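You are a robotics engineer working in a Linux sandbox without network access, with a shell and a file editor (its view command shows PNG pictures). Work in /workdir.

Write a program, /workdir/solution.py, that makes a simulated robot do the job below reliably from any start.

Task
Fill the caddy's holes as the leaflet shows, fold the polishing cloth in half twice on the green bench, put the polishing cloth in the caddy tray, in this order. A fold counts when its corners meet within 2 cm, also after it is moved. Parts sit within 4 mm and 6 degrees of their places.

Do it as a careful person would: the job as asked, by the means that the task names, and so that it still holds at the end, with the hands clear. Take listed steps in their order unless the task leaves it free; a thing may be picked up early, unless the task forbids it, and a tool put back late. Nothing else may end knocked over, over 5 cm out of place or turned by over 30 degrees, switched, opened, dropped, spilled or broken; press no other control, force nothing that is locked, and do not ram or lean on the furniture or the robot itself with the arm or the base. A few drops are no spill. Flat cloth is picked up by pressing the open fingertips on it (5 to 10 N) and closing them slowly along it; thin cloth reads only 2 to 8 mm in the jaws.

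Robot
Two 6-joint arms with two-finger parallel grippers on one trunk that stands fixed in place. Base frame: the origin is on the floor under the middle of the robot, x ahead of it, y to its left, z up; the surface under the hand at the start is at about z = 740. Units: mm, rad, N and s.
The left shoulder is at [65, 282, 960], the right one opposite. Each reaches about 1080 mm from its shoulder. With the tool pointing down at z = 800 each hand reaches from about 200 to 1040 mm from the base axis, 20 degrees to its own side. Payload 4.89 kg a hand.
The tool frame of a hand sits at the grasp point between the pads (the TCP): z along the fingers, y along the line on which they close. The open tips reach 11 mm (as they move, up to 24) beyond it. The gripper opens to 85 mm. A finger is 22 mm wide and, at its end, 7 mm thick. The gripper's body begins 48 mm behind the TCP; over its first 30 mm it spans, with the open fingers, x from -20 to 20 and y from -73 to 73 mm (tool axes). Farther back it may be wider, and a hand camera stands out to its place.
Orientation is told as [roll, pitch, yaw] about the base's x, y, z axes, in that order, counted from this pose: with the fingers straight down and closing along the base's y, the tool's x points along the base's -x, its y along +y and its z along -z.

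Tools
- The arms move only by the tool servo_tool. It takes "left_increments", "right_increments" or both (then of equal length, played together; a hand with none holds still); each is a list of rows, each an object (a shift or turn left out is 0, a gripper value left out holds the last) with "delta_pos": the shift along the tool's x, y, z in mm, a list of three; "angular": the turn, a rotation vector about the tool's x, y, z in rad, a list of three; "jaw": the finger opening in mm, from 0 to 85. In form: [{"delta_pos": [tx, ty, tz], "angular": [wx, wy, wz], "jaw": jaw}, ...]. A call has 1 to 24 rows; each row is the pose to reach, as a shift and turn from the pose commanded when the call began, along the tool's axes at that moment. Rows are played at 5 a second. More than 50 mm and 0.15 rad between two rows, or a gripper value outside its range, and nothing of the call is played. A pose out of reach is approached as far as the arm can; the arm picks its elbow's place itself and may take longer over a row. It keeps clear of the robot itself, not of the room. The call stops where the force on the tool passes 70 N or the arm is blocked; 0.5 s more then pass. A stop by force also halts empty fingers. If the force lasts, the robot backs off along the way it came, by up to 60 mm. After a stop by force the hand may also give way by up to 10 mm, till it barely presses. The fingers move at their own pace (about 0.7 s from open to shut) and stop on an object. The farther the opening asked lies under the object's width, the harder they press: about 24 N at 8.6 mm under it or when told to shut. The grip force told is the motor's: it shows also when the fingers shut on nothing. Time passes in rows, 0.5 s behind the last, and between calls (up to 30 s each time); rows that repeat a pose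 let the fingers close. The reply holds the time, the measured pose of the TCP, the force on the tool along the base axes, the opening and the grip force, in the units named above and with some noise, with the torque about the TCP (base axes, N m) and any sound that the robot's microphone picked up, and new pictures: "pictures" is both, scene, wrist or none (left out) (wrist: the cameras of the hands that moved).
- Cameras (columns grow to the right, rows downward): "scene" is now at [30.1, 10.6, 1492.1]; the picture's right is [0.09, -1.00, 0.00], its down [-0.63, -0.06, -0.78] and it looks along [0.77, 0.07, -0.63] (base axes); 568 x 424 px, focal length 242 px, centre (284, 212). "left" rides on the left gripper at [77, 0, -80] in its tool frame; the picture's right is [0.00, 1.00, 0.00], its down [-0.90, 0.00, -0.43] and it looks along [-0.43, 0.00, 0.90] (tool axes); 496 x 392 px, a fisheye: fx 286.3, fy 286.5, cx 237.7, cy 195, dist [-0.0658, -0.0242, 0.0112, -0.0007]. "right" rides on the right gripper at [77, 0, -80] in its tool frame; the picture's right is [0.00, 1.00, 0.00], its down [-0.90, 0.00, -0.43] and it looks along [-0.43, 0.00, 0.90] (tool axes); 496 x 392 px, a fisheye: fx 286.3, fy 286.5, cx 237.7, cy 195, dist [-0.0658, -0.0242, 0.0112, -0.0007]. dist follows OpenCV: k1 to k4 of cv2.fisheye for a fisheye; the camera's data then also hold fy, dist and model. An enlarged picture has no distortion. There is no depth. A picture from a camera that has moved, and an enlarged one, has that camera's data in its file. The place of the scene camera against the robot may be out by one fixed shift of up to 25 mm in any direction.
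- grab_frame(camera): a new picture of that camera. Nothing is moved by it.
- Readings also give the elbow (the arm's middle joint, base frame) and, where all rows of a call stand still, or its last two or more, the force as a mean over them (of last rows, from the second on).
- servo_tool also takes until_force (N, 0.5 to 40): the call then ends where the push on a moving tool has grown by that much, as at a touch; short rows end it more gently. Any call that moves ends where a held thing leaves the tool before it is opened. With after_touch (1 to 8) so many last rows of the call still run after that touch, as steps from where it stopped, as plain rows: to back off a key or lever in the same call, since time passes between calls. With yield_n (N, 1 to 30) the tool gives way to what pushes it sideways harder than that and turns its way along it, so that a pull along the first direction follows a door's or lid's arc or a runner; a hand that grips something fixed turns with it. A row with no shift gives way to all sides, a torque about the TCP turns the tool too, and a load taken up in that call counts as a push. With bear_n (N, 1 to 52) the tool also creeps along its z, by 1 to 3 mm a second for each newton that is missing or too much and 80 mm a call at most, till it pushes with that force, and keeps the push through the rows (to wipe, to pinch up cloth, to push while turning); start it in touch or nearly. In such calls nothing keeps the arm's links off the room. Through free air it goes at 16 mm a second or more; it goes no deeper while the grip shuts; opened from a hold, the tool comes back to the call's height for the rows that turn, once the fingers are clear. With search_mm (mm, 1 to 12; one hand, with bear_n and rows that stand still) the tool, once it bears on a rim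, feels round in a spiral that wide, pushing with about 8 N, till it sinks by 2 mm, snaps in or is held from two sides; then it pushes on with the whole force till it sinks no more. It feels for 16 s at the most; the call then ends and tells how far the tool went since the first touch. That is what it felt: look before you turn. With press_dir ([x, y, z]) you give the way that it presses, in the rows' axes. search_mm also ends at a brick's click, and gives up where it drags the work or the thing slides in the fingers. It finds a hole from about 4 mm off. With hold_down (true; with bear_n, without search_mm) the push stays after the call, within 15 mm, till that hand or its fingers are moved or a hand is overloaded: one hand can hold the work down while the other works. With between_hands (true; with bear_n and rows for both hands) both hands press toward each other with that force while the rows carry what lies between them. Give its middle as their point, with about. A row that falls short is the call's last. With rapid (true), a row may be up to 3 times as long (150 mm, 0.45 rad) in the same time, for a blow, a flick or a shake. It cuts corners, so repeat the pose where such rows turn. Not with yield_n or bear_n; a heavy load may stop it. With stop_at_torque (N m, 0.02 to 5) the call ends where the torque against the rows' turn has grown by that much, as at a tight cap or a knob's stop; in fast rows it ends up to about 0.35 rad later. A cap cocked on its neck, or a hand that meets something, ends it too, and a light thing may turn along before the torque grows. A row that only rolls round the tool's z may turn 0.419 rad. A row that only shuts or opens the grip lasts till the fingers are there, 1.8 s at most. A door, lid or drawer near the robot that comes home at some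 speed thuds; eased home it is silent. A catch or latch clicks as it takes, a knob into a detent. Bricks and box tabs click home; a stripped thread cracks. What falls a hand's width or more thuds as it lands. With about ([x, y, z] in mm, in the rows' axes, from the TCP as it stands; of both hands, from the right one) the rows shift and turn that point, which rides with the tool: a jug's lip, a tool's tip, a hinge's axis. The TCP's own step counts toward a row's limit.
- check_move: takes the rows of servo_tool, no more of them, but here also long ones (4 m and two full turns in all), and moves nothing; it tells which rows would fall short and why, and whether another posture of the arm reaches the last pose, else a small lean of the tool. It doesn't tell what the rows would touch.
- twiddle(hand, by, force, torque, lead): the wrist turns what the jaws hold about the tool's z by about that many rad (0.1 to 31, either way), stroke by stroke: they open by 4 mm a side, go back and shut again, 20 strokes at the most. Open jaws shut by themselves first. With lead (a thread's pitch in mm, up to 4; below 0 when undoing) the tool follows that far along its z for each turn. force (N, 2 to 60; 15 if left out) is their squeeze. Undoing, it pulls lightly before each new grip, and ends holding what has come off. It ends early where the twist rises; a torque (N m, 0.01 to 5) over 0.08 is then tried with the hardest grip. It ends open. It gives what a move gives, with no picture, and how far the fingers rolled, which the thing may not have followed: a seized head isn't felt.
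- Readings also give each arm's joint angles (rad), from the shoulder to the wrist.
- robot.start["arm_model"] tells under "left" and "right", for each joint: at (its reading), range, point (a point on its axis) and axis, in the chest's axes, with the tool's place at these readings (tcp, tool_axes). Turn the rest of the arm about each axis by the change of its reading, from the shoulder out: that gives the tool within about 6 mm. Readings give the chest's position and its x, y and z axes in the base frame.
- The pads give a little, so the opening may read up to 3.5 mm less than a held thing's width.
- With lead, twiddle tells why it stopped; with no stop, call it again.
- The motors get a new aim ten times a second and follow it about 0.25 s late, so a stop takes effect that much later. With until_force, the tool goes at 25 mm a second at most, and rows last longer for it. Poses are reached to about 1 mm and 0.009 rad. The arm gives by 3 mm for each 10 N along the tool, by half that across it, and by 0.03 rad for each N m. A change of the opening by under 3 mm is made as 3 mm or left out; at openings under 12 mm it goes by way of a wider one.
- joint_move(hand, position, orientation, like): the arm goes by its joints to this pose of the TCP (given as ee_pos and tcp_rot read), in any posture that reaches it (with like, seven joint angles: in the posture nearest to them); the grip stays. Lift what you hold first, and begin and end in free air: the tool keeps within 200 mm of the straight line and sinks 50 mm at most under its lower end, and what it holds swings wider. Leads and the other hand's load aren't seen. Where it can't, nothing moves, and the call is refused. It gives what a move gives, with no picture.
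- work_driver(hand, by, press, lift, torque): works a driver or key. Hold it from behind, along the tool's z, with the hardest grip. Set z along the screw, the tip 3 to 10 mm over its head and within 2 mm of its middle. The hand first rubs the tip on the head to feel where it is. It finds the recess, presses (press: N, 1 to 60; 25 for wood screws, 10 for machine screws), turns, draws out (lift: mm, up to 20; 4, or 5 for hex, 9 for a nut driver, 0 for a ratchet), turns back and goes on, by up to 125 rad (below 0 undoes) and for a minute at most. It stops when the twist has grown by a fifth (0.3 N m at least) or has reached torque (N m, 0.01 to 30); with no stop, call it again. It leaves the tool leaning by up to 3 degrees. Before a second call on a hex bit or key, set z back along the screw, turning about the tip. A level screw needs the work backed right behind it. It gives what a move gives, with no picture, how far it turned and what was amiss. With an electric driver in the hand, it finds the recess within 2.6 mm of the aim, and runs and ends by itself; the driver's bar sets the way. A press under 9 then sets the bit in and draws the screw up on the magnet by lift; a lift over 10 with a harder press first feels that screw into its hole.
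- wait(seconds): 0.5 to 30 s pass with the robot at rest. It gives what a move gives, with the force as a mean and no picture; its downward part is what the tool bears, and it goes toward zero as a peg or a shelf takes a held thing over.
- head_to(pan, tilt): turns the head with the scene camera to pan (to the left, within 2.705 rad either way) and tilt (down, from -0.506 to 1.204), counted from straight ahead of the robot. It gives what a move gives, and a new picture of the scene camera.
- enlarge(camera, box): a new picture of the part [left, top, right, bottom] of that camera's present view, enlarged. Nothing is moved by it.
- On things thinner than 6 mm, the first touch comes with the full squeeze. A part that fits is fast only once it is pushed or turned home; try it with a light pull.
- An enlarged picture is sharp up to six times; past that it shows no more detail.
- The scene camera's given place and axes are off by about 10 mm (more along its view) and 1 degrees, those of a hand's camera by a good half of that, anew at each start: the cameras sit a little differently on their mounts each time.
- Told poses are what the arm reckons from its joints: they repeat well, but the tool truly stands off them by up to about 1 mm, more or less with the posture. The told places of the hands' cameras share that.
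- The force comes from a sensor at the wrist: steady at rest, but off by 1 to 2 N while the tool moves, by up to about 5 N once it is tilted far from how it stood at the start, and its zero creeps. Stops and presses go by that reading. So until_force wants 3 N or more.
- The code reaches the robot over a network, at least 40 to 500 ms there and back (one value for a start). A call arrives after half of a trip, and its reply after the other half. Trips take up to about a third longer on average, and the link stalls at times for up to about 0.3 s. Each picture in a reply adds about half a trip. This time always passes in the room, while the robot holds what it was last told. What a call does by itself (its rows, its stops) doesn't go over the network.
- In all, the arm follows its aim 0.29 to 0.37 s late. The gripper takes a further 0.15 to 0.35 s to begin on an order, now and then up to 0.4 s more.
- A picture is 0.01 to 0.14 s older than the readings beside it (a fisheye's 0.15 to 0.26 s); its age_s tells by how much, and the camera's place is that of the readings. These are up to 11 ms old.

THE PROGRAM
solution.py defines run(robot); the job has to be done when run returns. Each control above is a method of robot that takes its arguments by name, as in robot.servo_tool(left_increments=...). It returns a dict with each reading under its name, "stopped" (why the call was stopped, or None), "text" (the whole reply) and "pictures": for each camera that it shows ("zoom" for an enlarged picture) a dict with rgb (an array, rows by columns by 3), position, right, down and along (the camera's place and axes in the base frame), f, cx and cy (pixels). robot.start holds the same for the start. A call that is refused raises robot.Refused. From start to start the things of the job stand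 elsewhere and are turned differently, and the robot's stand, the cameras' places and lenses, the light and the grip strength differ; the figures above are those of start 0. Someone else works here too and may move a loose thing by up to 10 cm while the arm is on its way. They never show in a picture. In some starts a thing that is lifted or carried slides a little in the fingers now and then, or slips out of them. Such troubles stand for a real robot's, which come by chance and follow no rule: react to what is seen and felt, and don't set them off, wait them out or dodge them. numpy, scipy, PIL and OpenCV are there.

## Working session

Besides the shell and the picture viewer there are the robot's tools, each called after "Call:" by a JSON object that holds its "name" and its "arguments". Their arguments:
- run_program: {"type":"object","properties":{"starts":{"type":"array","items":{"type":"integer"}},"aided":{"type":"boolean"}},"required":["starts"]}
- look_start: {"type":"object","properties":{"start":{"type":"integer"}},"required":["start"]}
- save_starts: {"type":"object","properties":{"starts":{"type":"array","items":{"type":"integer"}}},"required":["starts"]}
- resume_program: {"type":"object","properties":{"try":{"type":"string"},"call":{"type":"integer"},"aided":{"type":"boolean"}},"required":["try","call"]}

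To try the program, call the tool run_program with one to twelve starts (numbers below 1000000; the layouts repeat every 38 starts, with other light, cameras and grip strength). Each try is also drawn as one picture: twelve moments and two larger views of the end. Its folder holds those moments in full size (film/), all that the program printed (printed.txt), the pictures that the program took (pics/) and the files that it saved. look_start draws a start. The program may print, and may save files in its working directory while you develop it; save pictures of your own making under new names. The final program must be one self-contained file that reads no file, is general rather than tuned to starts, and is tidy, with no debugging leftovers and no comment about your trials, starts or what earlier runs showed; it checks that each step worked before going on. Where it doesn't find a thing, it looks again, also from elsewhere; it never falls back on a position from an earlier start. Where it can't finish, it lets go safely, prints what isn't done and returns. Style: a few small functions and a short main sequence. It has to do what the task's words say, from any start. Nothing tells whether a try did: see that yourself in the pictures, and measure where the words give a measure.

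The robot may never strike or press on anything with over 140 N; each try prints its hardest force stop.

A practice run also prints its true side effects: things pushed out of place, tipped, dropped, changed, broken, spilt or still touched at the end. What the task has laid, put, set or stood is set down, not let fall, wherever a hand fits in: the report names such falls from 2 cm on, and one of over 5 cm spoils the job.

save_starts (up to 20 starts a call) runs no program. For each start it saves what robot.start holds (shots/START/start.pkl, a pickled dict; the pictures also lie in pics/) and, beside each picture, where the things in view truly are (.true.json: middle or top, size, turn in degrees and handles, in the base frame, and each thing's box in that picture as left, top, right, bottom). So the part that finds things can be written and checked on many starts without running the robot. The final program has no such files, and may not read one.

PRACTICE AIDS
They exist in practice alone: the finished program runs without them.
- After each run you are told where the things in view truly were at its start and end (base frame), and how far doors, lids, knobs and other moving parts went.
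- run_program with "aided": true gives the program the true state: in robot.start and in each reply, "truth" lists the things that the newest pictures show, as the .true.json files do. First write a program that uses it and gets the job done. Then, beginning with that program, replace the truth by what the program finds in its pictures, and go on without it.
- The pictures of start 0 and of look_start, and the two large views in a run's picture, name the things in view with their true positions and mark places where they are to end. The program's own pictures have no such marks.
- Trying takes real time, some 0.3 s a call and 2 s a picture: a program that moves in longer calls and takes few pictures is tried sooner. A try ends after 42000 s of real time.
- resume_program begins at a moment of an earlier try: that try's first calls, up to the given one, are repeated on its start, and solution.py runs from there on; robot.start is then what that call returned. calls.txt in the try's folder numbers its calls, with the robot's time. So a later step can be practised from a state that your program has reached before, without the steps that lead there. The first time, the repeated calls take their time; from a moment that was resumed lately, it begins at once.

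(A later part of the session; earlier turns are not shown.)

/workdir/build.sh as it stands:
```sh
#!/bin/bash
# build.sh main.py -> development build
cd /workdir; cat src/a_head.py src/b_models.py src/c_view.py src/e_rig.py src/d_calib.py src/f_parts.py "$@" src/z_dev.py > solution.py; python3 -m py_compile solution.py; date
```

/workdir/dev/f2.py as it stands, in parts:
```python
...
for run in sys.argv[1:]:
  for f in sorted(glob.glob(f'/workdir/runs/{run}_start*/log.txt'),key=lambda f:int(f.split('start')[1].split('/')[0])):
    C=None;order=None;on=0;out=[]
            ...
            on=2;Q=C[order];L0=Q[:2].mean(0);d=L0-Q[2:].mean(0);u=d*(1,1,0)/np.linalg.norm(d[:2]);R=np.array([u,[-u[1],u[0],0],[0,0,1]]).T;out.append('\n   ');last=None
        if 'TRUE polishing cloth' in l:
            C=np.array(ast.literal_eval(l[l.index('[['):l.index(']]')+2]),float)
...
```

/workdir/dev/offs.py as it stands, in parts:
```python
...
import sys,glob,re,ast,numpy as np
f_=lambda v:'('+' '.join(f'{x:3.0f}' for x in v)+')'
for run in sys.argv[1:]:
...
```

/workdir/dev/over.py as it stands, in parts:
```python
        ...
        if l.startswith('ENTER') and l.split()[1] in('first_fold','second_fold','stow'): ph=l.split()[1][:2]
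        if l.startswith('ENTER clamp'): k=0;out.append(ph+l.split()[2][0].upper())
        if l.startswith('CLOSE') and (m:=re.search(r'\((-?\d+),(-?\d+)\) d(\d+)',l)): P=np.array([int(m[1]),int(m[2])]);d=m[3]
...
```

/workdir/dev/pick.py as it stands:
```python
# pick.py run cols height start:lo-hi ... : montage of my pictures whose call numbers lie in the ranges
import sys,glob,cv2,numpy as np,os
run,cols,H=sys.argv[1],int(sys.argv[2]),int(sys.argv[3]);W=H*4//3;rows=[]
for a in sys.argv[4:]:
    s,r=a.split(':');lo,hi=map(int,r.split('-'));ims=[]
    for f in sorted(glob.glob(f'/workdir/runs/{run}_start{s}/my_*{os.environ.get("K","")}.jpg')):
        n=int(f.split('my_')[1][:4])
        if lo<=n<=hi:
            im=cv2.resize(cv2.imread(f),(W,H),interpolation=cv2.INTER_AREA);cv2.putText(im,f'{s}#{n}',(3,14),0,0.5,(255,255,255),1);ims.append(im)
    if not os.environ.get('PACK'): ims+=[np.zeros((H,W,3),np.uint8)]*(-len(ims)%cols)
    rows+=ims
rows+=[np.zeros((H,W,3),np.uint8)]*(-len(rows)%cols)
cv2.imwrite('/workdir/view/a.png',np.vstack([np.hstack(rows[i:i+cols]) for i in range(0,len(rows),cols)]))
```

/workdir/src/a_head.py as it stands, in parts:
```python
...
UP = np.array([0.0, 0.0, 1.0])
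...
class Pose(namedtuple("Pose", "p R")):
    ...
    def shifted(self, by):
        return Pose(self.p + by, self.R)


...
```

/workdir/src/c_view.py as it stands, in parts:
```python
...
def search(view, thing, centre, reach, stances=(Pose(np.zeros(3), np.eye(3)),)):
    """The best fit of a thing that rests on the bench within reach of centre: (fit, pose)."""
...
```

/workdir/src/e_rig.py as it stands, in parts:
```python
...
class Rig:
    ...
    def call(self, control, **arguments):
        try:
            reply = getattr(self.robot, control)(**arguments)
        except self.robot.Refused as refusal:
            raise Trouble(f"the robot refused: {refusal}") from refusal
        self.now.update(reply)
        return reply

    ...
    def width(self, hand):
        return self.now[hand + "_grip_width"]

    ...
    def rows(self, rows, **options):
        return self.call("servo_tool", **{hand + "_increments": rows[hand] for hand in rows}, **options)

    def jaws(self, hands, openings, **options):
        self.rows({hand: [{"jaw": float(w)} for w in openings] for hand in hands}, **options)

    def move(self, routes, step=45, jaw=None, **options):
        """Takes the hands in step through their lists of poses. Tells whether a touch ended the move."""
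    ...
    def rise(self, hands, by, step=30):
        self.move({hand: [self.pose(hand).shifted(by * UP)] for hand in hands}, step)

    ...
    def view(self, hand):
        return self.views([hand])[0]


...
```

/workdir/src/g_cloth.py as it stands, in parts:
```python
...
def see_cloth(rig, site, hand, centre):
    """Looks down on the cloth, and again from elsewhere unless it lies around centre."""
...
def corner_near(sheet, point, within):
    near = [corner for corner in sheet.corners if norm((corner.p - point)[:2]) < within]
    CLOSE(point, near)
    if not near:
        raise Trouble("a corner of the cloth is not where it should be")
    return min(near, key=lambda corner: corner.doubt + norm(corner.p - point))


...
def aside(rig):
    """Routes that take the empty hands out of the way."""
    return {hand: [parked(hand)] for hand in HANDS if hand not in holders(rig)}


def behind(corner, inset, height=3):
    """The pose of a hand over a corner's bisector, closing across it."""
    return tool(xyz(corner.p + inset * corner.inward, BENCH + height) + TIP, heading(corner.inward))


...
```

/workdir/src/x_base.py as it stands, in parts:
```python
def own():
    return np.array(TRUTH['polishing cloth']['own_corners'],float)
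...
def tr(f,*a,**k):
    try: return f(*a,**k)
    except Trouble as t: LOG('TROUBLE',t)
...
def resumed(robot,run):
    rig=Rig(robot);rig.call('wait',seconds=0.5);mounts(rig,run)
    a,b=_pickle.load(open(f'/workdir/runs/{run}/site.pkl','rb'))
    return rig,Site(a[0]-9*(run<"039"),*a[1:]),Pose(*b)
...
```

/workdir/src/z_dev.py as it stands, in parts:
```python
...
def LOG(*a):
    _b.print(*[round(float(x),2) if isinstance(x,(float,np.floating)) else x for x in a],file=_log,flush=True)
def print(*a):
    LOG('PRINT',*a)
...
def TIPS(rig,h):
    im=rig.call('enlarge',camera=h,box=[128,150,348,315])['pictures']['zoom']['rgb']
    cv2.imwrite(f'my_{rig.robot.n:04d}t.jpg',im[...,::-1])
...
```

```bash
cd /workdir && sed -i "s/if l.startswith('OBLONG'): out.append.*/if l.startswith('OBLONG'): ob='ob('+','.join(x[1:] if x[0]=='0' else x for x in (w[1],w[2],w[4]))+')'\n        if 'neatly folded' in l: out.append(ob)/" dev/story.py && sed -i "s/\[:70\]/[:42]/; s/^        if l.startswith('TRAY').*//" dev/story.py && python3 dev/story.py 067 | sed 's/\[#[0-9]* Not done[^]]*\]/FAIL/'; python3 dev/offs.py 067
```

```text
1: [#56 the beeswax jar is not in the jaws] [#71 stopped in row 4 (left hand): the held thi] [#86 stopped in row 4 (left hand): the held thi] [#102 stopped in row 5 (left hand): the held thi] 
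   SITE#162(527,-90) s.18 l0 one s.5 r? s.41 r1x r1w3 sp254 s.39 l0 sp254 s.42 r2 s.38 l3 sp254 s.34 r2 sp254 s.48 l0 s.4 r3 sp255 s.58 l2 sp253 s.62 r1 sp254 s.69 L3 R0 s.71 L2x L2 R1 s.76 n(274,8,17) l3 one s.41 r1 s.47 r0 sp254 [#412 the cloth does not come to lie flat] 
   SITE#417(528,-90) s.86 n(263,26,37) L2x L2w3 R1 s.69 L3 R0 s.75 n(260,8,25) l2 one s.34 r0w3 s.39 r3 sp254 s.69 L1w4 R0w4 s.81 n(293,41,2) L2x L2w3 R?x R?x R?x [#556 the fingers have missed the cloth] FAIL
2: 
   SITE#91(528,99) s.16 l2 one s.33 r1 s.83 n(295,26,0) F1#121 L3 R0 n(289,1,3) n(290,0,0) fold1<48 12> s.52 s.52 s.52 slide<47 12> s.52 R? fold2<48> s.28 s.28 s.28 slide<47> stow<55> s.28 STOWED#227:95.
3: 
   SITE#102(525,-90) s.19 l0 one s.37 r2 s.48 r1 sp255 s.54 l2 sp254 s.77 r3 sp254 s.85 n(292,41,32) L1 R0 s.81 n(291,5,6) F1#196 L2 R3 n(275,9,21) [#213 the cloth's free end does not lie flat] 
   SITE#222(526,-90) s.84 n(291,17,32) F1#224 L1 R0 n(279,29,9) n(276,45,6) [#243 the cloth's free end does not lie flat] FAIL
4: 
   SITE#104(528,-90) s.18 l0 one s.33 r3 s.9 n(292,36,5) F1#134 L1 R2 n(285,0,0) n(286,5,0) fold1<19 11> s.51 s.51 s.51 slide<18 11> s.51 R? fold2<25> s.26 s.26 s.25 slide<25> stow<27> s.26 STOWED#240:85.
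6: 
   SITE#101(528,-57) s.18 l2 one s.49 r0 s.39 r1 s.45 r0w23 r0 s.37 l3 s.89 n(296,4,10) F1#172 L2 R1x R1 n(283,0,0) n(282,0,0) fold1<10 9> s.5 s.5 slide<10 9> s.49 R? fold2<18> s.26 s.26 s.26 slide<16> stow<9> s.27 STOWED#278:84.
7: 
   SITE#120(528,-32) s.15 l2w33 l2 one s.41 r0 s.45 r1 s.67 L3w3 R0 s.89 n(292,22,18) F1#184 L2 R1 n(282,3,43) [#201 the cloth's free end does not lie flat] 
   SITE#210(528,-32) s.81 n(292,12,23) F1#212 L3 R0 n(286,17,1) n(287,13,0) fold1<23 10> s.5 s.5 s.5 slide<21 9> s.49 R?w6 fold2<24> s.26 s.26 s.25 slide<21> stow<20> s.26 STOWED#316:86.
9: (thud#59) [#59 stopped in row 15 (right hand): the held t] [#70 the hand met something on its way down to ] 
   SITE#132(578,-90) s.27 l0w32 l0 one s.49 r2w2 s.43 r1 sp237 s.4 r2w9 s.35 l3w4 sp254 s.34 l0 s.31 r3w2 sp254 s.47 l? sp254 s.3 r0w35 r0 sp254 s.3 l3 sp255 s.71 L2 R1 s.8 n(294,88,10) L3 R0x R0 s.87 n(293,20,91) l2 one s.31 r?w11 s.72 L3w4 R0x R0 s.82 n(292,9,77) L2 R1 [#396 the cloth does not come to lie flat] 
   SITE#401(578,-90) s.83 n(277,73,35) L3w2 R0 s.84 n(290,9,88) L2w4 R1 s.82 n(289,104,22) l0w34 l0 one [#452 stopped in row 24 (left hand): the held th] FAIL
11: 
   SITE#89(527,-83) s.19 l0 one s.37 r? s.52 r1 sp255 s.64 l2 s.76 r? s.44 l1 sp254 s.53 l2 s.31 r1 sp254 s.57 l0 sp255 s.64 r? s.4 l1 sp254 s.69 L0 R3 s.78 n(286,19,2) F1#266 L1x L1 R2 n(280,13,32) n(281,3,29) fold1<5 2> s.49 s.49 s.49 slide<4 5> s.49 R?w3 fold2<25> s.26 s.26 s.27 slide<30> stow<50> s.28 ob(.53,.58,.92) [#377 the cloth does not lie neatly folded] 
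   SITE#382(527,-83) s.28 r2 one s.29 l? s.27 s.27 r? sp254 s.44 l0 s.45 s.44 r2 s.44 l3 sp254 s.85 n(294,1,9) F1#473 L0 R1 [#490 the cloth is not to be seen] one FAIL
13: 
   SITE#102(528,41) s.23 l0 one s.44 r2 s.31 l1 s.89 n(295,10,9) F1#145 L0 R1w3 n(289,3,0) n(290,0,0) fold1<4 14> s.49 s.49 s.49 slide<4 13> s.49 R? fold2<51> s.27 s.27 s.27 slide<51> stow<83 136> s.27 ob(.78,.53,.66) [#250 the cloth does not lie neatly folded] 
   SITE#255(528,41) s.27 r2 one s.38 l? s.43 l1 s.9 n(290,27,21) F1#298 L0 R3 n(285,0,5) n(287,0,3) fold1<28 10> s.49 s.49 s.49 slide<27 10> s.49 R? fold2<28> s.26 s.26 s.26 slide<28> stow<30> s.26 STOWED#403:87.
14: 
   SITE#104(577,-58) s.19 l2 one s.3 r? sp254 s.41 r0 s.4 l? sp235 s.62 l2 s.36 r? sp255 s.44 r0 s.31 l1 sp253 s.69 L2 R3 s.69 L1 R0 s.91 n(287,2,6) F1#260 L2 R3 n(278,24,4) n(279,17,0) fold1<29 10> s.49 s.49 s.49 slide<29 10> s.48 R? fold2<37> s.25 s.25 s.25 slide<32> stow<53> s.27 STOWED#365:91.
15: 
   SITE#119(576,-90) s.22 l0w5 one s.35 r2 s.45 l3 s.95 n(290,8,31) F1#162 L0 R1 n(291,1,1) n(291,0,1) fold1<1 8> s.48 s.48 s.48 slide<1 8> s.48 R? fold2<4 86> s.25 s.25 s.25 slide<84 14> stow<19 139> s.27 ob(.51,.6,.88) [#268 the cloth does not lie neatly folded] 
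   SITE#273(576,-90) s.27 r?w7 one s.4 l? sp220 s.37 r3 sp254 s.41 l? sp254 s.55 r0 s.37 l? sp253 s.71 L2 R1 s.83 n(288,78,7) L3 R0 s.96 n(289,24,14) F1#401 L2 R1 n(277,66,15) [#418 the cloth's free end does not lie flat] FAIL
16: [#71 the beeswax jar is not in the jaws] 
   SITE#131(577,-90) s.26 l0 one s.36 r2 s.39 l3 s.39 one s.23 s.23 r2 s.43 l0 s.38 r3 sp255 s.83 n(293,6,6) F1#223 L1 R2 n(286,8,0) n(284,11,0) fold1<9 5> s.49 s.49 s.49 slide<8 7> s.49 R?w3 fold2<20> s.25 s.25 s.25 slide<22> stow<27> s.26 STOWED#329:86.
067_2   f1 L( -7 -47) R( 11  -5) sl L( -6 -47) R( 10  -5) f2 L(  9 -47) R(  8  -7) RL(  7   1   2) <48> sl<47> stow<55>
067_4   f1 L( -4 -16) R(  6  -9) sl L( -3 -16) R(  6  -9) f2 L(  1 -19) R(-14  -2) RL(-11   5   2) <25> sl<25> stow<27>
067_6   f1 L(  6  -8) R(  3  -9) sl L(  6  -8) R(  3  -9) f2 L(  1  -4) R( -2  -4) RL(  9  -1  10) <18> sl<16> stow<9>
067_7   f1 L(-16 -16) R( -3  -8) sl L(-15 -14) R( -2  -7) f2 L(-14 -14) R(  1  -3) RL(  7  11   4) <24> sl<21> stow<20>
067_11   f1 L(  2  -0) R(  0   2) sl L(  2   1) R(  0   4) f2 L(  2   1) R( -1  16) RL( 15  -9   6) <25> sl<30> stow<50>
067_13   f1 L(  1  -2) R( 13  -5) sl L(  1  -2) R( 12  -6) f2 L( -2   1) R( 20 -38) RL( 23 -18   2) <51> sl<51> stow<165> 
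   f1 L(  0 -27) R(  9  -5) sl L( -1 -27) R(  9  -5) f2 L( -1 -18) R( -3  -3) RL( 11  13   9) <28> sl<28> stow<30>
067_14   f1 L( -3 -28) R(  8   4) sl L( -4 -28) R(  8   4) f2 L( -4 -26) R( -8   4) RL(  8  20  -2) <37> sl<32> stow<53>
067_15   f1 L(  0  -1) R(  8   2) sl L( -1   1) R(  8   2) f2 L( -6   7) R( -1 -82) RL(  3 -41   2) <86> sl<88> stow<151>
067_16   f1 L( -2  -8) R(  2  -1) sl L( -1  -8) R(  3  -1) f2 L( -1  -6) R( -8   8) RL( 14  -3   2) <20> sl<22> stow<27>
```

```bash
cd /workdir && PACK=1 K='p' python3 dev/pick.py 067 6 200 2:0-999 4:0-999 6:0-999 7:0-999 11:0-999 13:0-999 14:0-999 15:0-999 16:0-999
```

```text
(no output)
```

View /workdir/view/a.png

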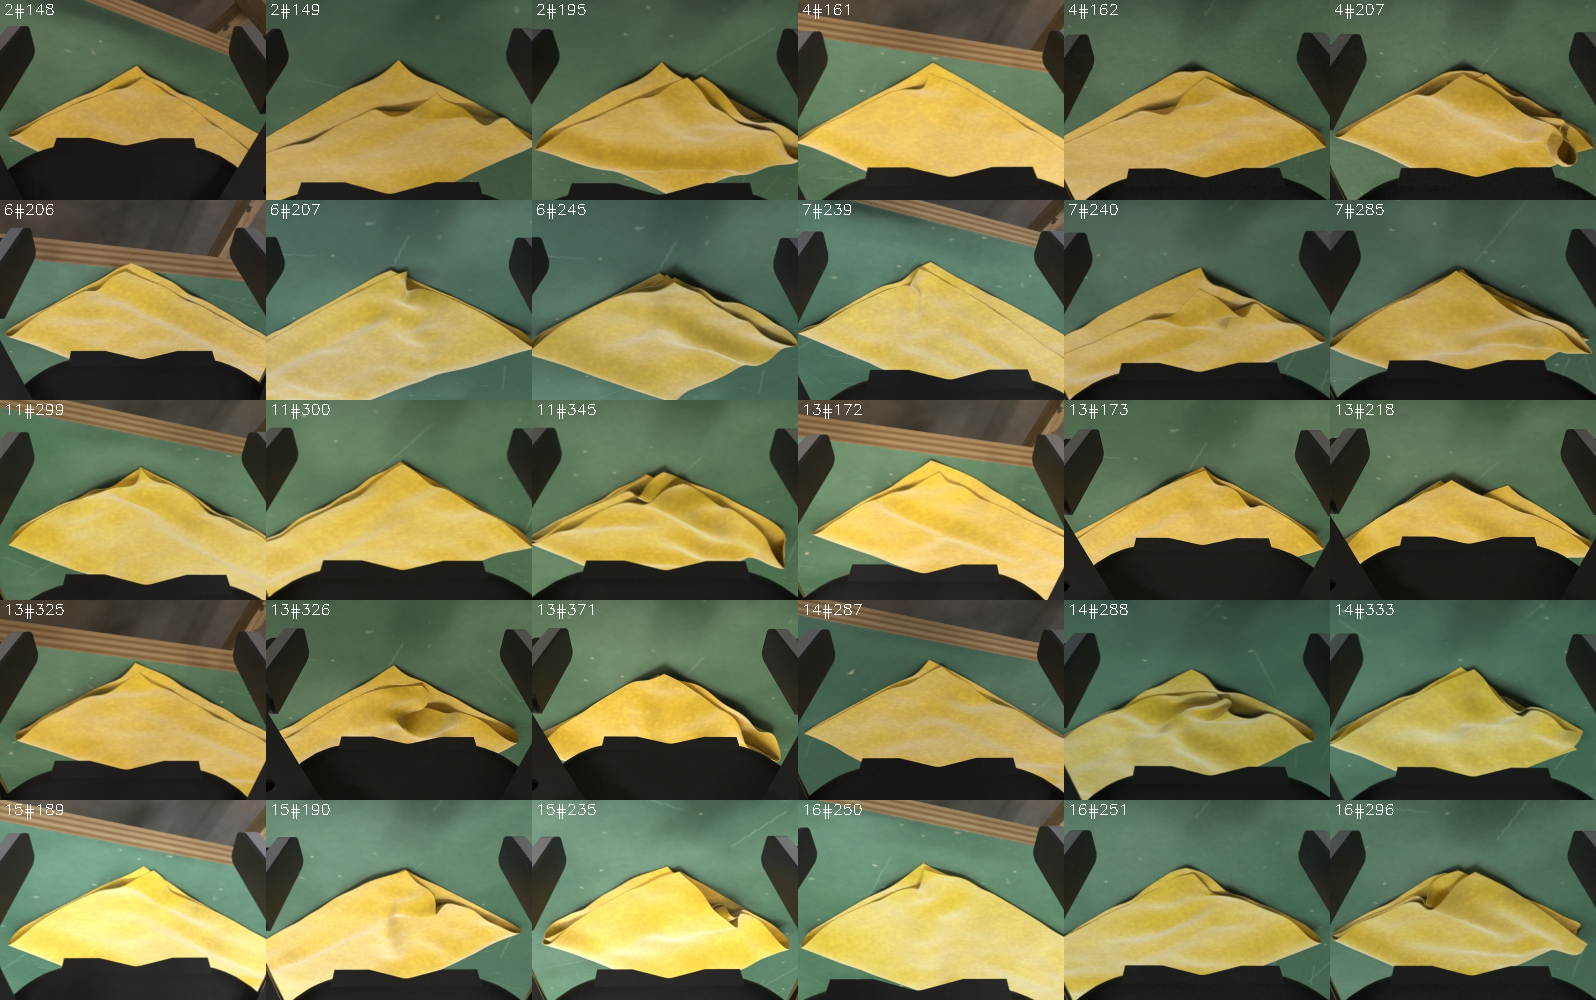

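```bash
cd /workdir && cat > dev/f1.py <<'EOF'
# f1.py RUN: first fold's landing. Corners (top, bottom) from the hand at landing; x towards the crease, y outwards
import sys,glob,re,ast,numpy as np
f_=lambda v:'('+' '.join(f'{x:3.0f}' for x in v+0.01)+')'
for run in sys.argv[1:]:
  for f in sorted(glob.glob(f'/workdir/runs/{run}_start*/log.txt'),key=lambda f:int(f.split('start')[1].split('/')[0])):
    L=open(f).read().split('\n');C=None;hist=[]
    for l in L:
        if l.startswith('  #'): hist.append([l,C])
        if 'TRUE polishing cloth' in l:
            C=np.array(ast.literal_eval(l[l.index('[['):l.index(']]')+2]),float)
            if hist: hist[-1][1]=C
        if l.startswith('FREE'):
            z=np.argsort(-C[:,2]);y=lambda k:C[k,1];i0=len(hist)-1
            order=[max(z[:2],key=y),max(z[2:],key=y),min(z[:2],key=y),min(z[2:],key=y)]
        if l.startswith('EXIT first_fold'):
            for h,s,o in (('L',1,order[:2]),('R',-1,order[2:])):
                def hand(i):
                    m=re.search(rf' {h}\d+ \[([^\]]*)\] \[([^\]]*)\] F\[([^\]]*)\] w([\d.]+)',hist[i][0]);return [np.array(m[k].split(),float) for k in (1,2,3,4)]
                P,A,F,w=hand(i0+1);a=np.radians(A[2]+s*90);R=np.array([[np.cos(a),np.sin(a),0],[-s*np.sin(a),s*np.cos(a),0],[0,0,1]]).T
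                O=np.r_[P[:2],740]
                print(f.split('/')[3][9:].rjust(2),h,A[:2],f'w{w[0]} air',f_((hist[i0][1][o[0]]-hand(i0)[0]+(0,0,24))@R),*['| '+f_((hist[i][1][o[0]]-O)@R)+f_(((hist[i][1][o[1]]-O)@R)[:2]) for i in (i0+1,i0+2,len(hist)-1)],'z',hand(i0+2)[0][2]-764,'F',hand(i0+2)[2]@R//0.1/10)
EOF
python3 dev/f1.py 067 | sed -E 's/z (-?[0-9]+\.[0-9])[0-9]*/z \1/'
```

```text
 2 L [0. 0.] w1.7 air (-14  13 -15) | (-19  12   2)(-68  20) | (-48  11   6)(-99  12) | (-52  14   2)(-100  11) z 1.3 F [ 0.6 -0.2  5.2]
 2 R [0. 0.] w1.7 air ( -4  15 -12) | ( -7   6   1)(-25   8) | (-16   4   3)(-17  15) | (-15   4   5)(-17  15) z 0.8 F [-0.1  1.3  5.5]
 4 L [0. 0.] w1.6 air ( -8  14 -13) | (-14  14   2)(-42  22) | (-41  12   2)(-58  21) | (-40  17   3)(-56  20) z 1.2 F [1.3 0.1 4.1]
 4 R [-1.  0.] w1.6 air ( -1  15 -11) | ( -0  18   1)(-26  23) | (-32  19   1)(-41  24) | (-32  18   2)(-41  24) z 0.6 F [-0.2  1.2  6.1]
 6 L [0. 0.] w1.2 air ( -9  21  12) | (-10  19  18)(-19  18) | (-11  23   9)(-20  17) | (-12  25   4)(-20  19) z 1.2 F [0.9 0.  4.2]
 6 R [0. 0.] w2.0 air ( -6  20 -14) | (-13  20   2)(-43  22) | (-45  19   6)(-53  22) | (-46  19   7)(-54  22) z 1.5 F [ 0.8 -0.4  5.1]
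 7 L [0. 0.] w1.9 air (-15  15 -11) | (-17  16   2)(-50  27) | (-38  12   1)(-55  28) | (-37  13   3)(-55  28) z 1.0 F [0.8 0.  3.4]
 7 R [ 0. -1.] w1.6 air (-12  20   9) | (-12  22   8)(-23  14) | (-16  15   8)(-25  11) | (-18  14   6)(-26  11) z 1.1 F [ 1.9 -0.1  4.6]
11 L [0. 0.] w2.0 air ( -9  23 -10) | (-13  22   2)(-35  17) | (-43  22   3)(-44  19) | (-44  21   5)(-44  18) z 1.2 F [ 0.2 -0.4  4.1]
11 R [0. 0.] w2.0 air (-10  24 -11) | (-13  25   8)(-27  21) | (-38  25   1)(-38  22) | (-38  23   2)(-36  23) z 1.0 F [0.9 0.  3.2]
13 L [0. 0.] w1.7 air (  0  21  -1) | ( -0  21   6)(-25  16) | (-29  22   1)(-36  18) | (-33  19   4)(-35  18) z 1.7 F [ 0.5 -0.1  4.5]
13 R [0. 0.] w2.0 air (-10  14  -8) | (-12  14   3)(-34  26) | (-40  13   2)(-47  26) | (-42  12   4)(-47  25) z 1.3 F [ 1.3 -0.1  5.4]
13 L [0. 0.] w1.7 air (-11   9 -25) | (  1  17   6)(-26  20) | (  7  16   1)(-27  21) | (  1  18   5)(-27  21) z 1.1 F [ 0.2 -0.8  3.9]
13 R [ 0. -1.] w1.7 air (-13  11  -8) | (-12  13   2)(-32  21) | (-43  11   1)(-46  20) | (-41  11   2)(-46  20) z 1.2 F [ 0.9 -0.3  5.4]
14 L [0. 0.] w1.6 air ( -7   8 -28) | ( 10  17   5)(-24  24) | (  9  18   1)(-25  24) | (  4  20   6)(-24  25) z 2.2 F [0.4 0.6 0.8]
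14 R [ 0. -1.] w1.6 air (-11  14  -7) | (-12  14   8)(-23  23) | (-38  13   1)(-34  24) | (-36  15   4)(-33  23) z 0.2 F [-0.4  1.3  5.2]
15 L [0. 0.] w2.0 air ( -0  24   2) | ( -3  23   8)(-26  18) | (-28  21   1)(-34  16) | (-33  18   3)(-34  17) z 1.2 F [ 1.  -1.2  4.7]
15 R [0. 0.] w1.7 air (-13  10  -6) | (-14   8   4)(-26  18) | (-24  -2   4)(-29  15) | (-31   8   1)(-29  16) z 1.1 F [ 0.2 -0.2  4.4]
16 L [0. 0.] w0.6 air (-13  16 -20) | (-18  21   4)(-29  22) | (-25  21   2)(-34  22) | (-26  21   4)(-34  22) z 1.0 F [ 1.7 -0.1  4.9]
16 R [0. 0.] w1.6 air ( -0  20   2) | ( -0  20   8)(-19  21) | (-22  20   3)(-27  20) | (-25  20   5)(-26  21) z 0.5 F [ 1.8 -0.6  4.2]
```

```bash
cd /workdir && PACK=1 K='[tz]' python3 dev/pick.py 067 9 132 13:174-250 15:191-268 11:301-377 14:289-365 16:252-329 4:163-240 6:208-278
```

```text
(no output)
```

View /workdir/view/a.png

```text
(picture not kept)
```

```bash
cd /workdir && python3 dev/f2.py 067 | cut -c1-230; cat > dev/cl.py <<'EOF'
# cl.py RUN: corners in the clamping jaws (across, depth) after the clamp and later on
import sys,glob,re,ast,numpy as np
from scipy.spatial.transform import Rotation
for run in sys.argv[1:]:
  for f in sorted(glob.glob(f'/workdir/runs/{run}_start*/log.txt'),key=lambda f:int(f.split('start')[1].split('/')[0])):
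    C=None;hist=[];marks=[];H={}
    for l in open(f):
        if l.startswith('  #'):
            H=dict(H)
            for m in re.finditer(r' ([LR])\d+ \[([^\]]*)\] \[([^\]]*)\] F\[([^\]]*)\] w([-\d.]+)',l): H[m[1]]=[np.array(m[k].split(),float) for k in (2,3,5)]
            hist.append([H,C,0])
        if 'TRUE polishing cloth' in l:
            C=np.array(ast.literal_eval(l[l.index('[['):l.index(']]')+2]),float)
            if hist: hist[-1][1:]=C,1
        if l.startswith('FREE'):
            z=np.argsort(-C[:,2]);y=lambda k:C[k,1]
            order=[max(z[2:],key=y),max(z[:2],key=y),min(z[:2],key=y),min(z[2:],key=y)]
        if l.startswith('ENTER clamp'): h=l.split()[2][0].upper();C0=C
        if l.startswith('FRONT'): fr=float(l.split()[1])
        if l.startswith('EXIT clamp'): marks.append((len(hist)-1,h,order[:1:-1] if h=='L' else order,C0,fr))
    for i,h,o,C0,fr in marks:
        P=hist[i][0][h][0];out=[''.join(f'({(P[1]-c[1])*(-1 if h=="L" else 1):.0f} {fr-c[0]:.0f} {c[2]-740:.0f})' for c in C0[o])];last=None
        for H,C,new in hist[i:i+14]:
            P,A,w=H[h]
            if w[0]>12: break
            R=Rotation.from_euler('xyz',A,degrees=True).as_matrix()@np.diag([-1,1,-1]);Q=(C[o]-P)@R
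            if last is None or (new and np.abs(Q-last).max()>4): out.append(f'w{w[0]}'+''.join(f'({q[0]:.0f} {24-q[2]:.0f}'+(f' y{q[1]:.0f})' if abs(q[1])>3 else ')') for q in Q));last=Q
        print(f.split('/')[3][9:].rjust(2),h,' | '.join(out[:4]))
EOF
python3 dev/cl.py 067
```

```text
067_2    L(0 0)R(-122 5 119)(-120 4 130) L(0 5)R(12 2 5)(-1 8 22) L(0 5)R(10 2 2)(-1 8 22) L(0 5)R(10 2 2)(2 10 16) L(0 5)R(11 3 2)(3 10 4)
067_4    L(4 -2)R(-120 -5 118)(-119 -2 126) L(17 -6)R(-4 -6 8)(3 -1 14) L(18 -4)R(-2 -0 5)(12 1 11) L(17 -5)R(-2 -0 2)(13 1 0)
067_6    L(3 -1)R(-79 -10 112)(-78 -7 119) L(1 2)R(4 -10 14)(9 -5 20) L(2 2)R(8 -3 12)(10 1 16) L(2 3)R(10 -1 4)(12 3 11)
067_7    L(6 -2)R(-113 -3 138)(-114 1 140) L(7 0)R(9 4 25)(9 8 29) L(6 2)R(10 8 21)(10 11 24) L(7 1)R(14 10 3)(13 13 4)
067_11    L(-0 -0)R(-121 -4 135)(-122 -16 131) L(3 -1)R(-3 -6 26)(1 -17 21) L(2 -0)R(1 -4 25)(2 -17 22) L(2 -0)R(17 -1 5)(18 -18 8)
067_13    L(2 -1)R(-116 -2 122)(-113 -4 135) L(2 -0)R(-5 -3 17)(10 -1 24) L(1 1)R(-5 -3 16)(10 -1 23) L(-4 2)R(29 -35 -1)(9 -4 21) L(-3 2)R(29 -35 -1)(8 0 16) L(-4 2)R(29 -35 -1)(9 3 6) 
    L(3 -1)R(-111 1 128)(-110 -0 138) L(7 1)R(6 6 18)(17 8 24) L(7 1)R(10 10 15)(18 12 19) L(6 1)R(16 13 7)(19 16 8)
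067_14    L(2 -1)R(-113 8 132)(-113 -1 138) L(3 1)R(3 15 23)(14 10 25) L(3 1)R(5 19 19)(15 14 21) L(3 1)R(7 23 -2)(15 19 1)
067_15    L(2 -1)R(-122 6 130)(-121 -5 133) L(2 -0)R(-9 8 23)(1 0 22) L(-2 5)R(1 -78 -0)(1 -1 21) L(-2 5)R(1 -78 -0)(0 2 15) L(-2 5)R(1 -78 -0)(2 4 4)
067_16    L(0 0)R(-115 -4 131)(-114 -13 133) L(1 1)R(5 -5 19)(14 -12 17) L(1 1)R(7 -1 17)(20 -9 13) L(1 1)R(10 2 1)(18 -6 3)Traceback (most recent call last):
  File "/workdir/dev/cl.py", line 20, in <module>
    if l.startswith('EXIT clamp'): marks.append((len(hist)-1,h,order[:1:-1] if h=='L' else order,C0,fr))
                                                                                                    ^^
NameError: name 'fr' is not defined. Did you mean: 'f'?
```

```bash
cd /workdir && sed -i "s/if l.startswith('FRONT'): fr=float(l.split()\[1\])/if l.startswith('SITE'): fr=round((float(l.split()[1])-28)\/50)*50+28/; s/C=None;hist=\[\];marks=\[\];H={}/C=None;hist=[];marks=[];H={};fr=528/" dev/cl.py && python3 dev/cl.py 067
```

```text
 2 L (-1 12 2)(5 2 6) | w1.7(-1 10)(6 1) | w1.2(-2 10)(-16 -1 y14)
 2 R (3 21 -2)(-22 -19 3)(-20 1 2)(-12 6 5) | w2.0(2 22)(-21 -13 y-6)(-19 2)(-12 8) | w2.0(3 21)(-20 -19 y23)(-20 2)(-12 8) | w2.0(3 22)(-27 -19 y-5)(-20 3)(-11 8)
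 4 L (-1 16 -1)(-1 5 1) | w1.9(-1 11)(-1 3) | w1.6(-1 11)(3 2)
 4 R (-3 22 11)(-16 8 3)(8 8 11)(-4 16 8) | w3.5(-7 22)(-21 8)(7 9)(-3 27)
 6 L (-1 15 5)(-3 6 7) | w1.5(-2 14)(-4 8)
 6 R (3 14 2)(-1 11 2)(-6 14 8)(-5 19 15) | w3.2(3 15)(-0 14)(-5 20)(-4 25)
 7 L (1 15 1)(-5 10 5) | w3.1(1 21)(-4 17)
 7 R (-6 19 -8)(-10 1 2)(-10 20 2)(-5 20 2) | w3.1(-7 18)(-11 2)(-8 23)(-3 27)
11 L (-7 7 -4)(-5 10 0) | w2.9(-6 8)(-1 18)
11 R (18 10 1)(16 12 2)(-4 22 2)(-11 8 8) | w2.9(18 5 y8)(15 11)(-6 20)(-11 14) | w2.0(79 -152 y193)(15 10)(-6 20)(-12 14) | w2.0(25 -148 y203)(15 10)(-6 20)(-12 14)
13 L (-2 19 2)(4 8 4) | w2.0(-3 15)(5 7) | w2.0(-6 13)(-39 -13 y9)
13 R (18 5 0)(20 5 3)(-29 -9 1)(8 12 6) | w1.7(18 1 y4)(21 1 y4)(-29 -9 y-4)(8 14) | w1.7(-4 -219 y165)(1 -233 y256)(71 -217 y136)(7 14) | w1.7(-16 -233 y141)(8 -254 y237)(49 -223 y146)(7 15)
13 L (-3 16 1)(2 7 2) | w3.3(-3 16)(1 9)
13 R (6 9 0)(-3 -5 2)(1 19 6)(3 22 8) | w4.3(5 9)(-3 -3)(-0 20)(2 24) | w2.3(4 9)(-3 -9)(-0 21)(4 23)
14 L (-7 16 0)(2 15 4) | w2.3(-7 18)(2 18)
14 R (-6 8 -2)(-13 -13 8)(-5 15 -6)(-12 17 1) | w2.3(-8 6)(-16 -7 y-7)(-3 13)(-7 31) | w2.3(-7 7)(-16 -18 y3)(-3 14)(-5 31) | w2.3(-7 7)(-17 -23 y4)(-3 14)(-5 31)
15 L (-2 12 -2)(6 10 0) | w2.0(-2 13)(7 17) | w2.0(-4 12)(-43 -52 y-24)
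15 R (-16 15 1)(-4 21 -1)(-37 -61 2)(-10 18 8) | w2.9(-17 13)(-4 22)(-36 -47 y-32)(-10 20) | w2.3(-17 14)(-5 22)(-39 -103 y46)(-9 19) | w2.3(-17 14)(-5 23)(-38 -110 y38)(-9 20)
16 L (-9 11 -1)(-7 9 5) | w1.9(-8 10)(-1 14)
16 R (9 16 3)(9 11 4)(-2 19 2)(-12 18 5) | w2.9(10 17)(9 12)(-8 25)(-15 26)
```

```bash
cd /workdir && PACK=1 K='[sz]' python3 dev/pick.py 067 10 120 1:162-559 9:132-455
```

```text
(no output)
```

View /workdir/view/a.png

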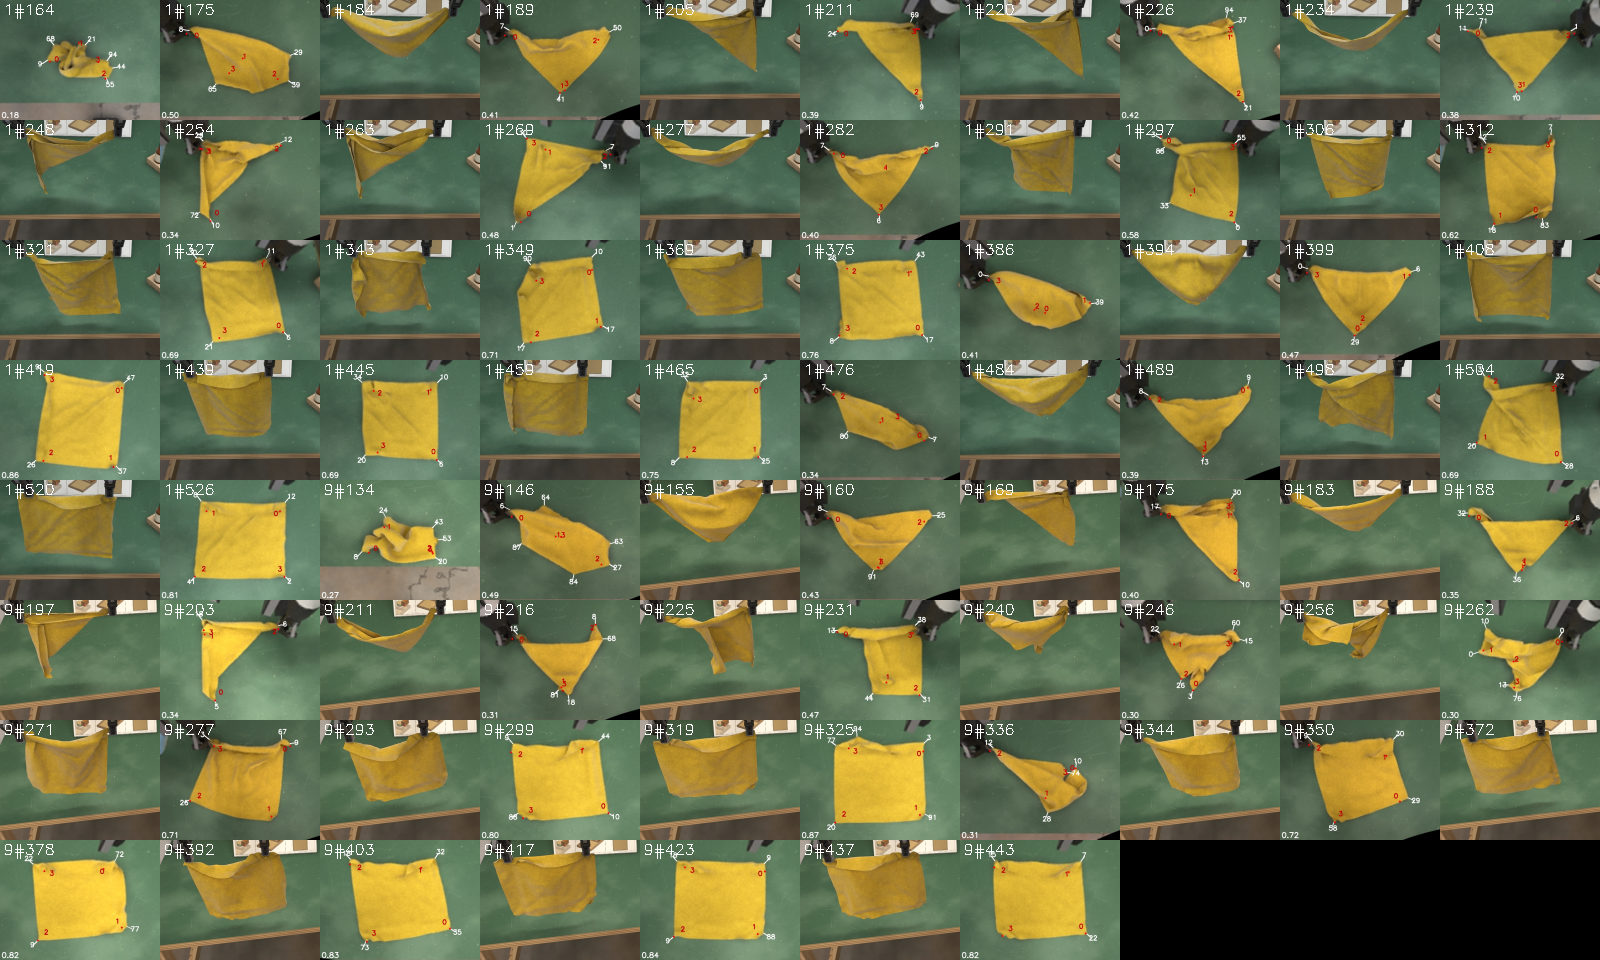

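```bash
cd /workdir && PACK=1 K='c' python3 dev/pick.py 067 9 132 9:277-446 3:196-243 7:184-201 15:401-418 1:504-556
```

```text
(no output)
```

View /workdir/view/a.png

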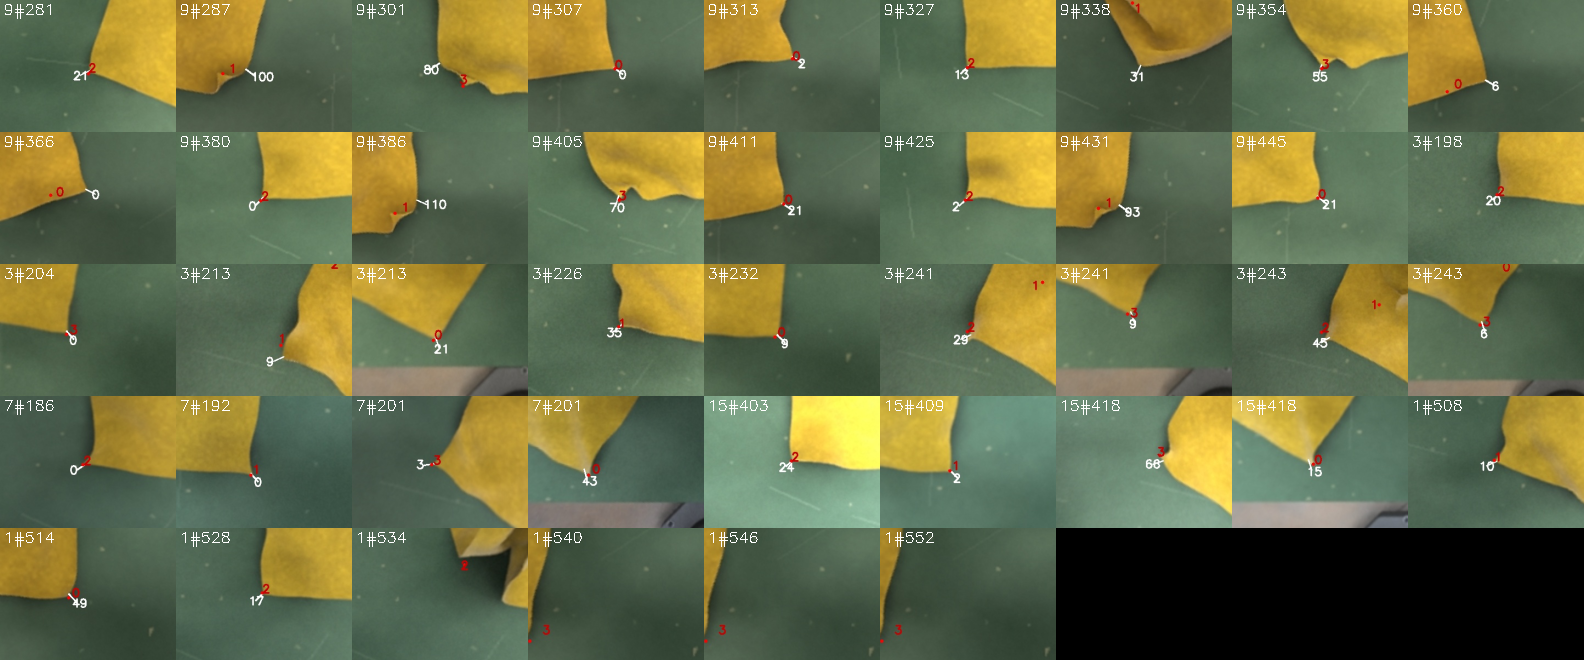

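```bash
cd /workdir && cat > src/x5.py <<'EOF'
RUN='050_start0'
def face(rig,hand,c,inset,opening,final,bear=7,lift=110):
    pose=behind(c,inset,1)
    rig.move({hand:[pose.shifted(30*UP)]},30,jaw=opening)
    rig.move({hand:[pose]},5,until_force=5)
    rig.rows({hand:[{}]*4+[{'jaw':float(j)} for j in [*np.arange(opening-4,final+3,-4),final,final,final,final]]},bear_n=bear)
    w=rig.width(hand);g=rig.now[hand+'_gripper_force']
    tr(rig.rise,[hand],lift,15);rig.call('wait',seconds=2);rig.view(hand);TIPS(rig,hand)
    C=own();LOG('RESULT',inset,opening,final,bear,'w',w,g,rig.width(hand),'z',C[:2,2]-740)
    tr(rig.move,{hand:[pose.shifted(10*UP-10*c.inward)]},20)
    rig.jaws([hand],[30,30]);rig.rise([hand],85);rig.view(hand);TIPS(rig,hand);LOG('RESULT    after',own()[:2].round().astype(int).tolist())
def run(robot):
    rig,site,caddy=resumed(robot,RUN)
    rig.move(aside(rig))
    C=own();k=C[:,1].argmax();P=C[k]
    sheet=see_cloth(rig,site,'left',C.mean(0)+(70,0,0))
    c=corner_near(sheet,P,30)
    for a in ((40,28,4),(40,28,3),(40,28,2.5),(40,22,3),(40,22,2),(40,34,3),(40,28,0)):
        face(rig,'left',c._replace(p=own()[0]),*a)
EOF
./build.sh src/g_cloth.py src/x_base.py src/x5.py
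```

```text
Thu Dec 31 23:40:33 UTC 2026
```

Call:
{"name": "resume_program", "arguments": {"try": "050_start0", "call": 191, "aided": true}}

```text
start 0: the program ran to its end; ended at 592 s after 89 calls; force stops 0; side effects: none; picture: runs/068_start0/film.png
truly, at the start (base frame, mm): polishing caddy middle [767.0, -276.0, 754.0], turned -172.0 degrees; shellac bottle middle [718.0, -39.0, 798.0], turned -84.0 degrees; oil dropper middle [851.0, 420.0, 791.0], turned -8.0 degrees; beeswax jar middle [902.0, 326.0, 767.0], turned -168.0 degrees; cork block middle [847.0, 226.0, 762.0], turned -57.0 degrees; polishing cloth middle [637.0, 325.0, 760.0], its own corners [[568.0, 421.0, 741.0], [669.0, 353.0, 741.0], [614.0, 224.0, 741.0], [697.0, 249.0, 746.0]], 18% lying open; green bench top [878.0, 80.0, 740.0], turned -90.0 degrees; caddy tray top [761.0, -238.0, 746.0], turned -172.0 degrees
truly, at the end (base frame, mm): polishing caddy middle [767.0, -276.0, 754.0], turned -172.0 degrees; shellac bottle middle [860.0, -374.0, 804.0], turned -106.0 degrees; oil dropper middle [813.0, -380.0, 797.0], turned -79.0 degrees; beeswax jar middle [757.0, -387.0, 773.0], turned 140.0 degrees; cork block middle [699.0, -395.0, 768.0], turned -172.0 degrees; polishing cloth middle [632.0, 258.0, 746.0], its own corners [[615.0, 391.0, 746.0], [599.0, 346.0, 751.0], [517.0, 174.0, 745.0], [531.0, 151.0, 741.0]], 40% lying open; green bench top [878.0, 80.0, 740.0], turned -90.0 degrees; caddy tray top [761.0, -238.0, 746.0], turned -172.0 degrees
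real 469
```

```bash
cd /workdir && grep -e RESULT -e TROUB -e CRASH runs/068_start0/log.txt | cut -c1-120; K='t' python3 dev/pick.py 068 8 140 0:0-300
```

```text
RESULT 40 28 4 7 w 2.6 0.1 3.3 z [14. 12.]
RESULT    after [[636, 269, 754], [636, 265, 752]]
RESULT 40 28 3 7 w 3.3 4.3 2.0 z [ 19. 124.]
RESULT    after [[620, 297, 757], [606, 270, 742]]
RESULT 40 28 2.5 7 w 5.3 8.8 2.6 z [116. 101.]
RESULT    after [[619, 317, 741], [602, 284, 752]]
RESULT 40 22 3 7 w 5.6 8.0 5.3 z [106.  99.]
RESULT    after [[619, 335, 741], [601, 296, 748]]
RESULT 40 22 2 7 w 5.3 9.6 4.3 z [111. 101.]
RESULT    after [[616, 353, 743], [603, 311, 748]]
RESULT 40 34 3 7 w 5.9 8.0 5.3 z [108.  99.]
RESULT    after [[631, 373, 746], [609, 325, 745]]
RESULT 40 28 0 7 w 2.0 23.8 2.0 z [ 5. 86.]
RESULT    after [[615, 391, 746], [599, 346, 751]]
```

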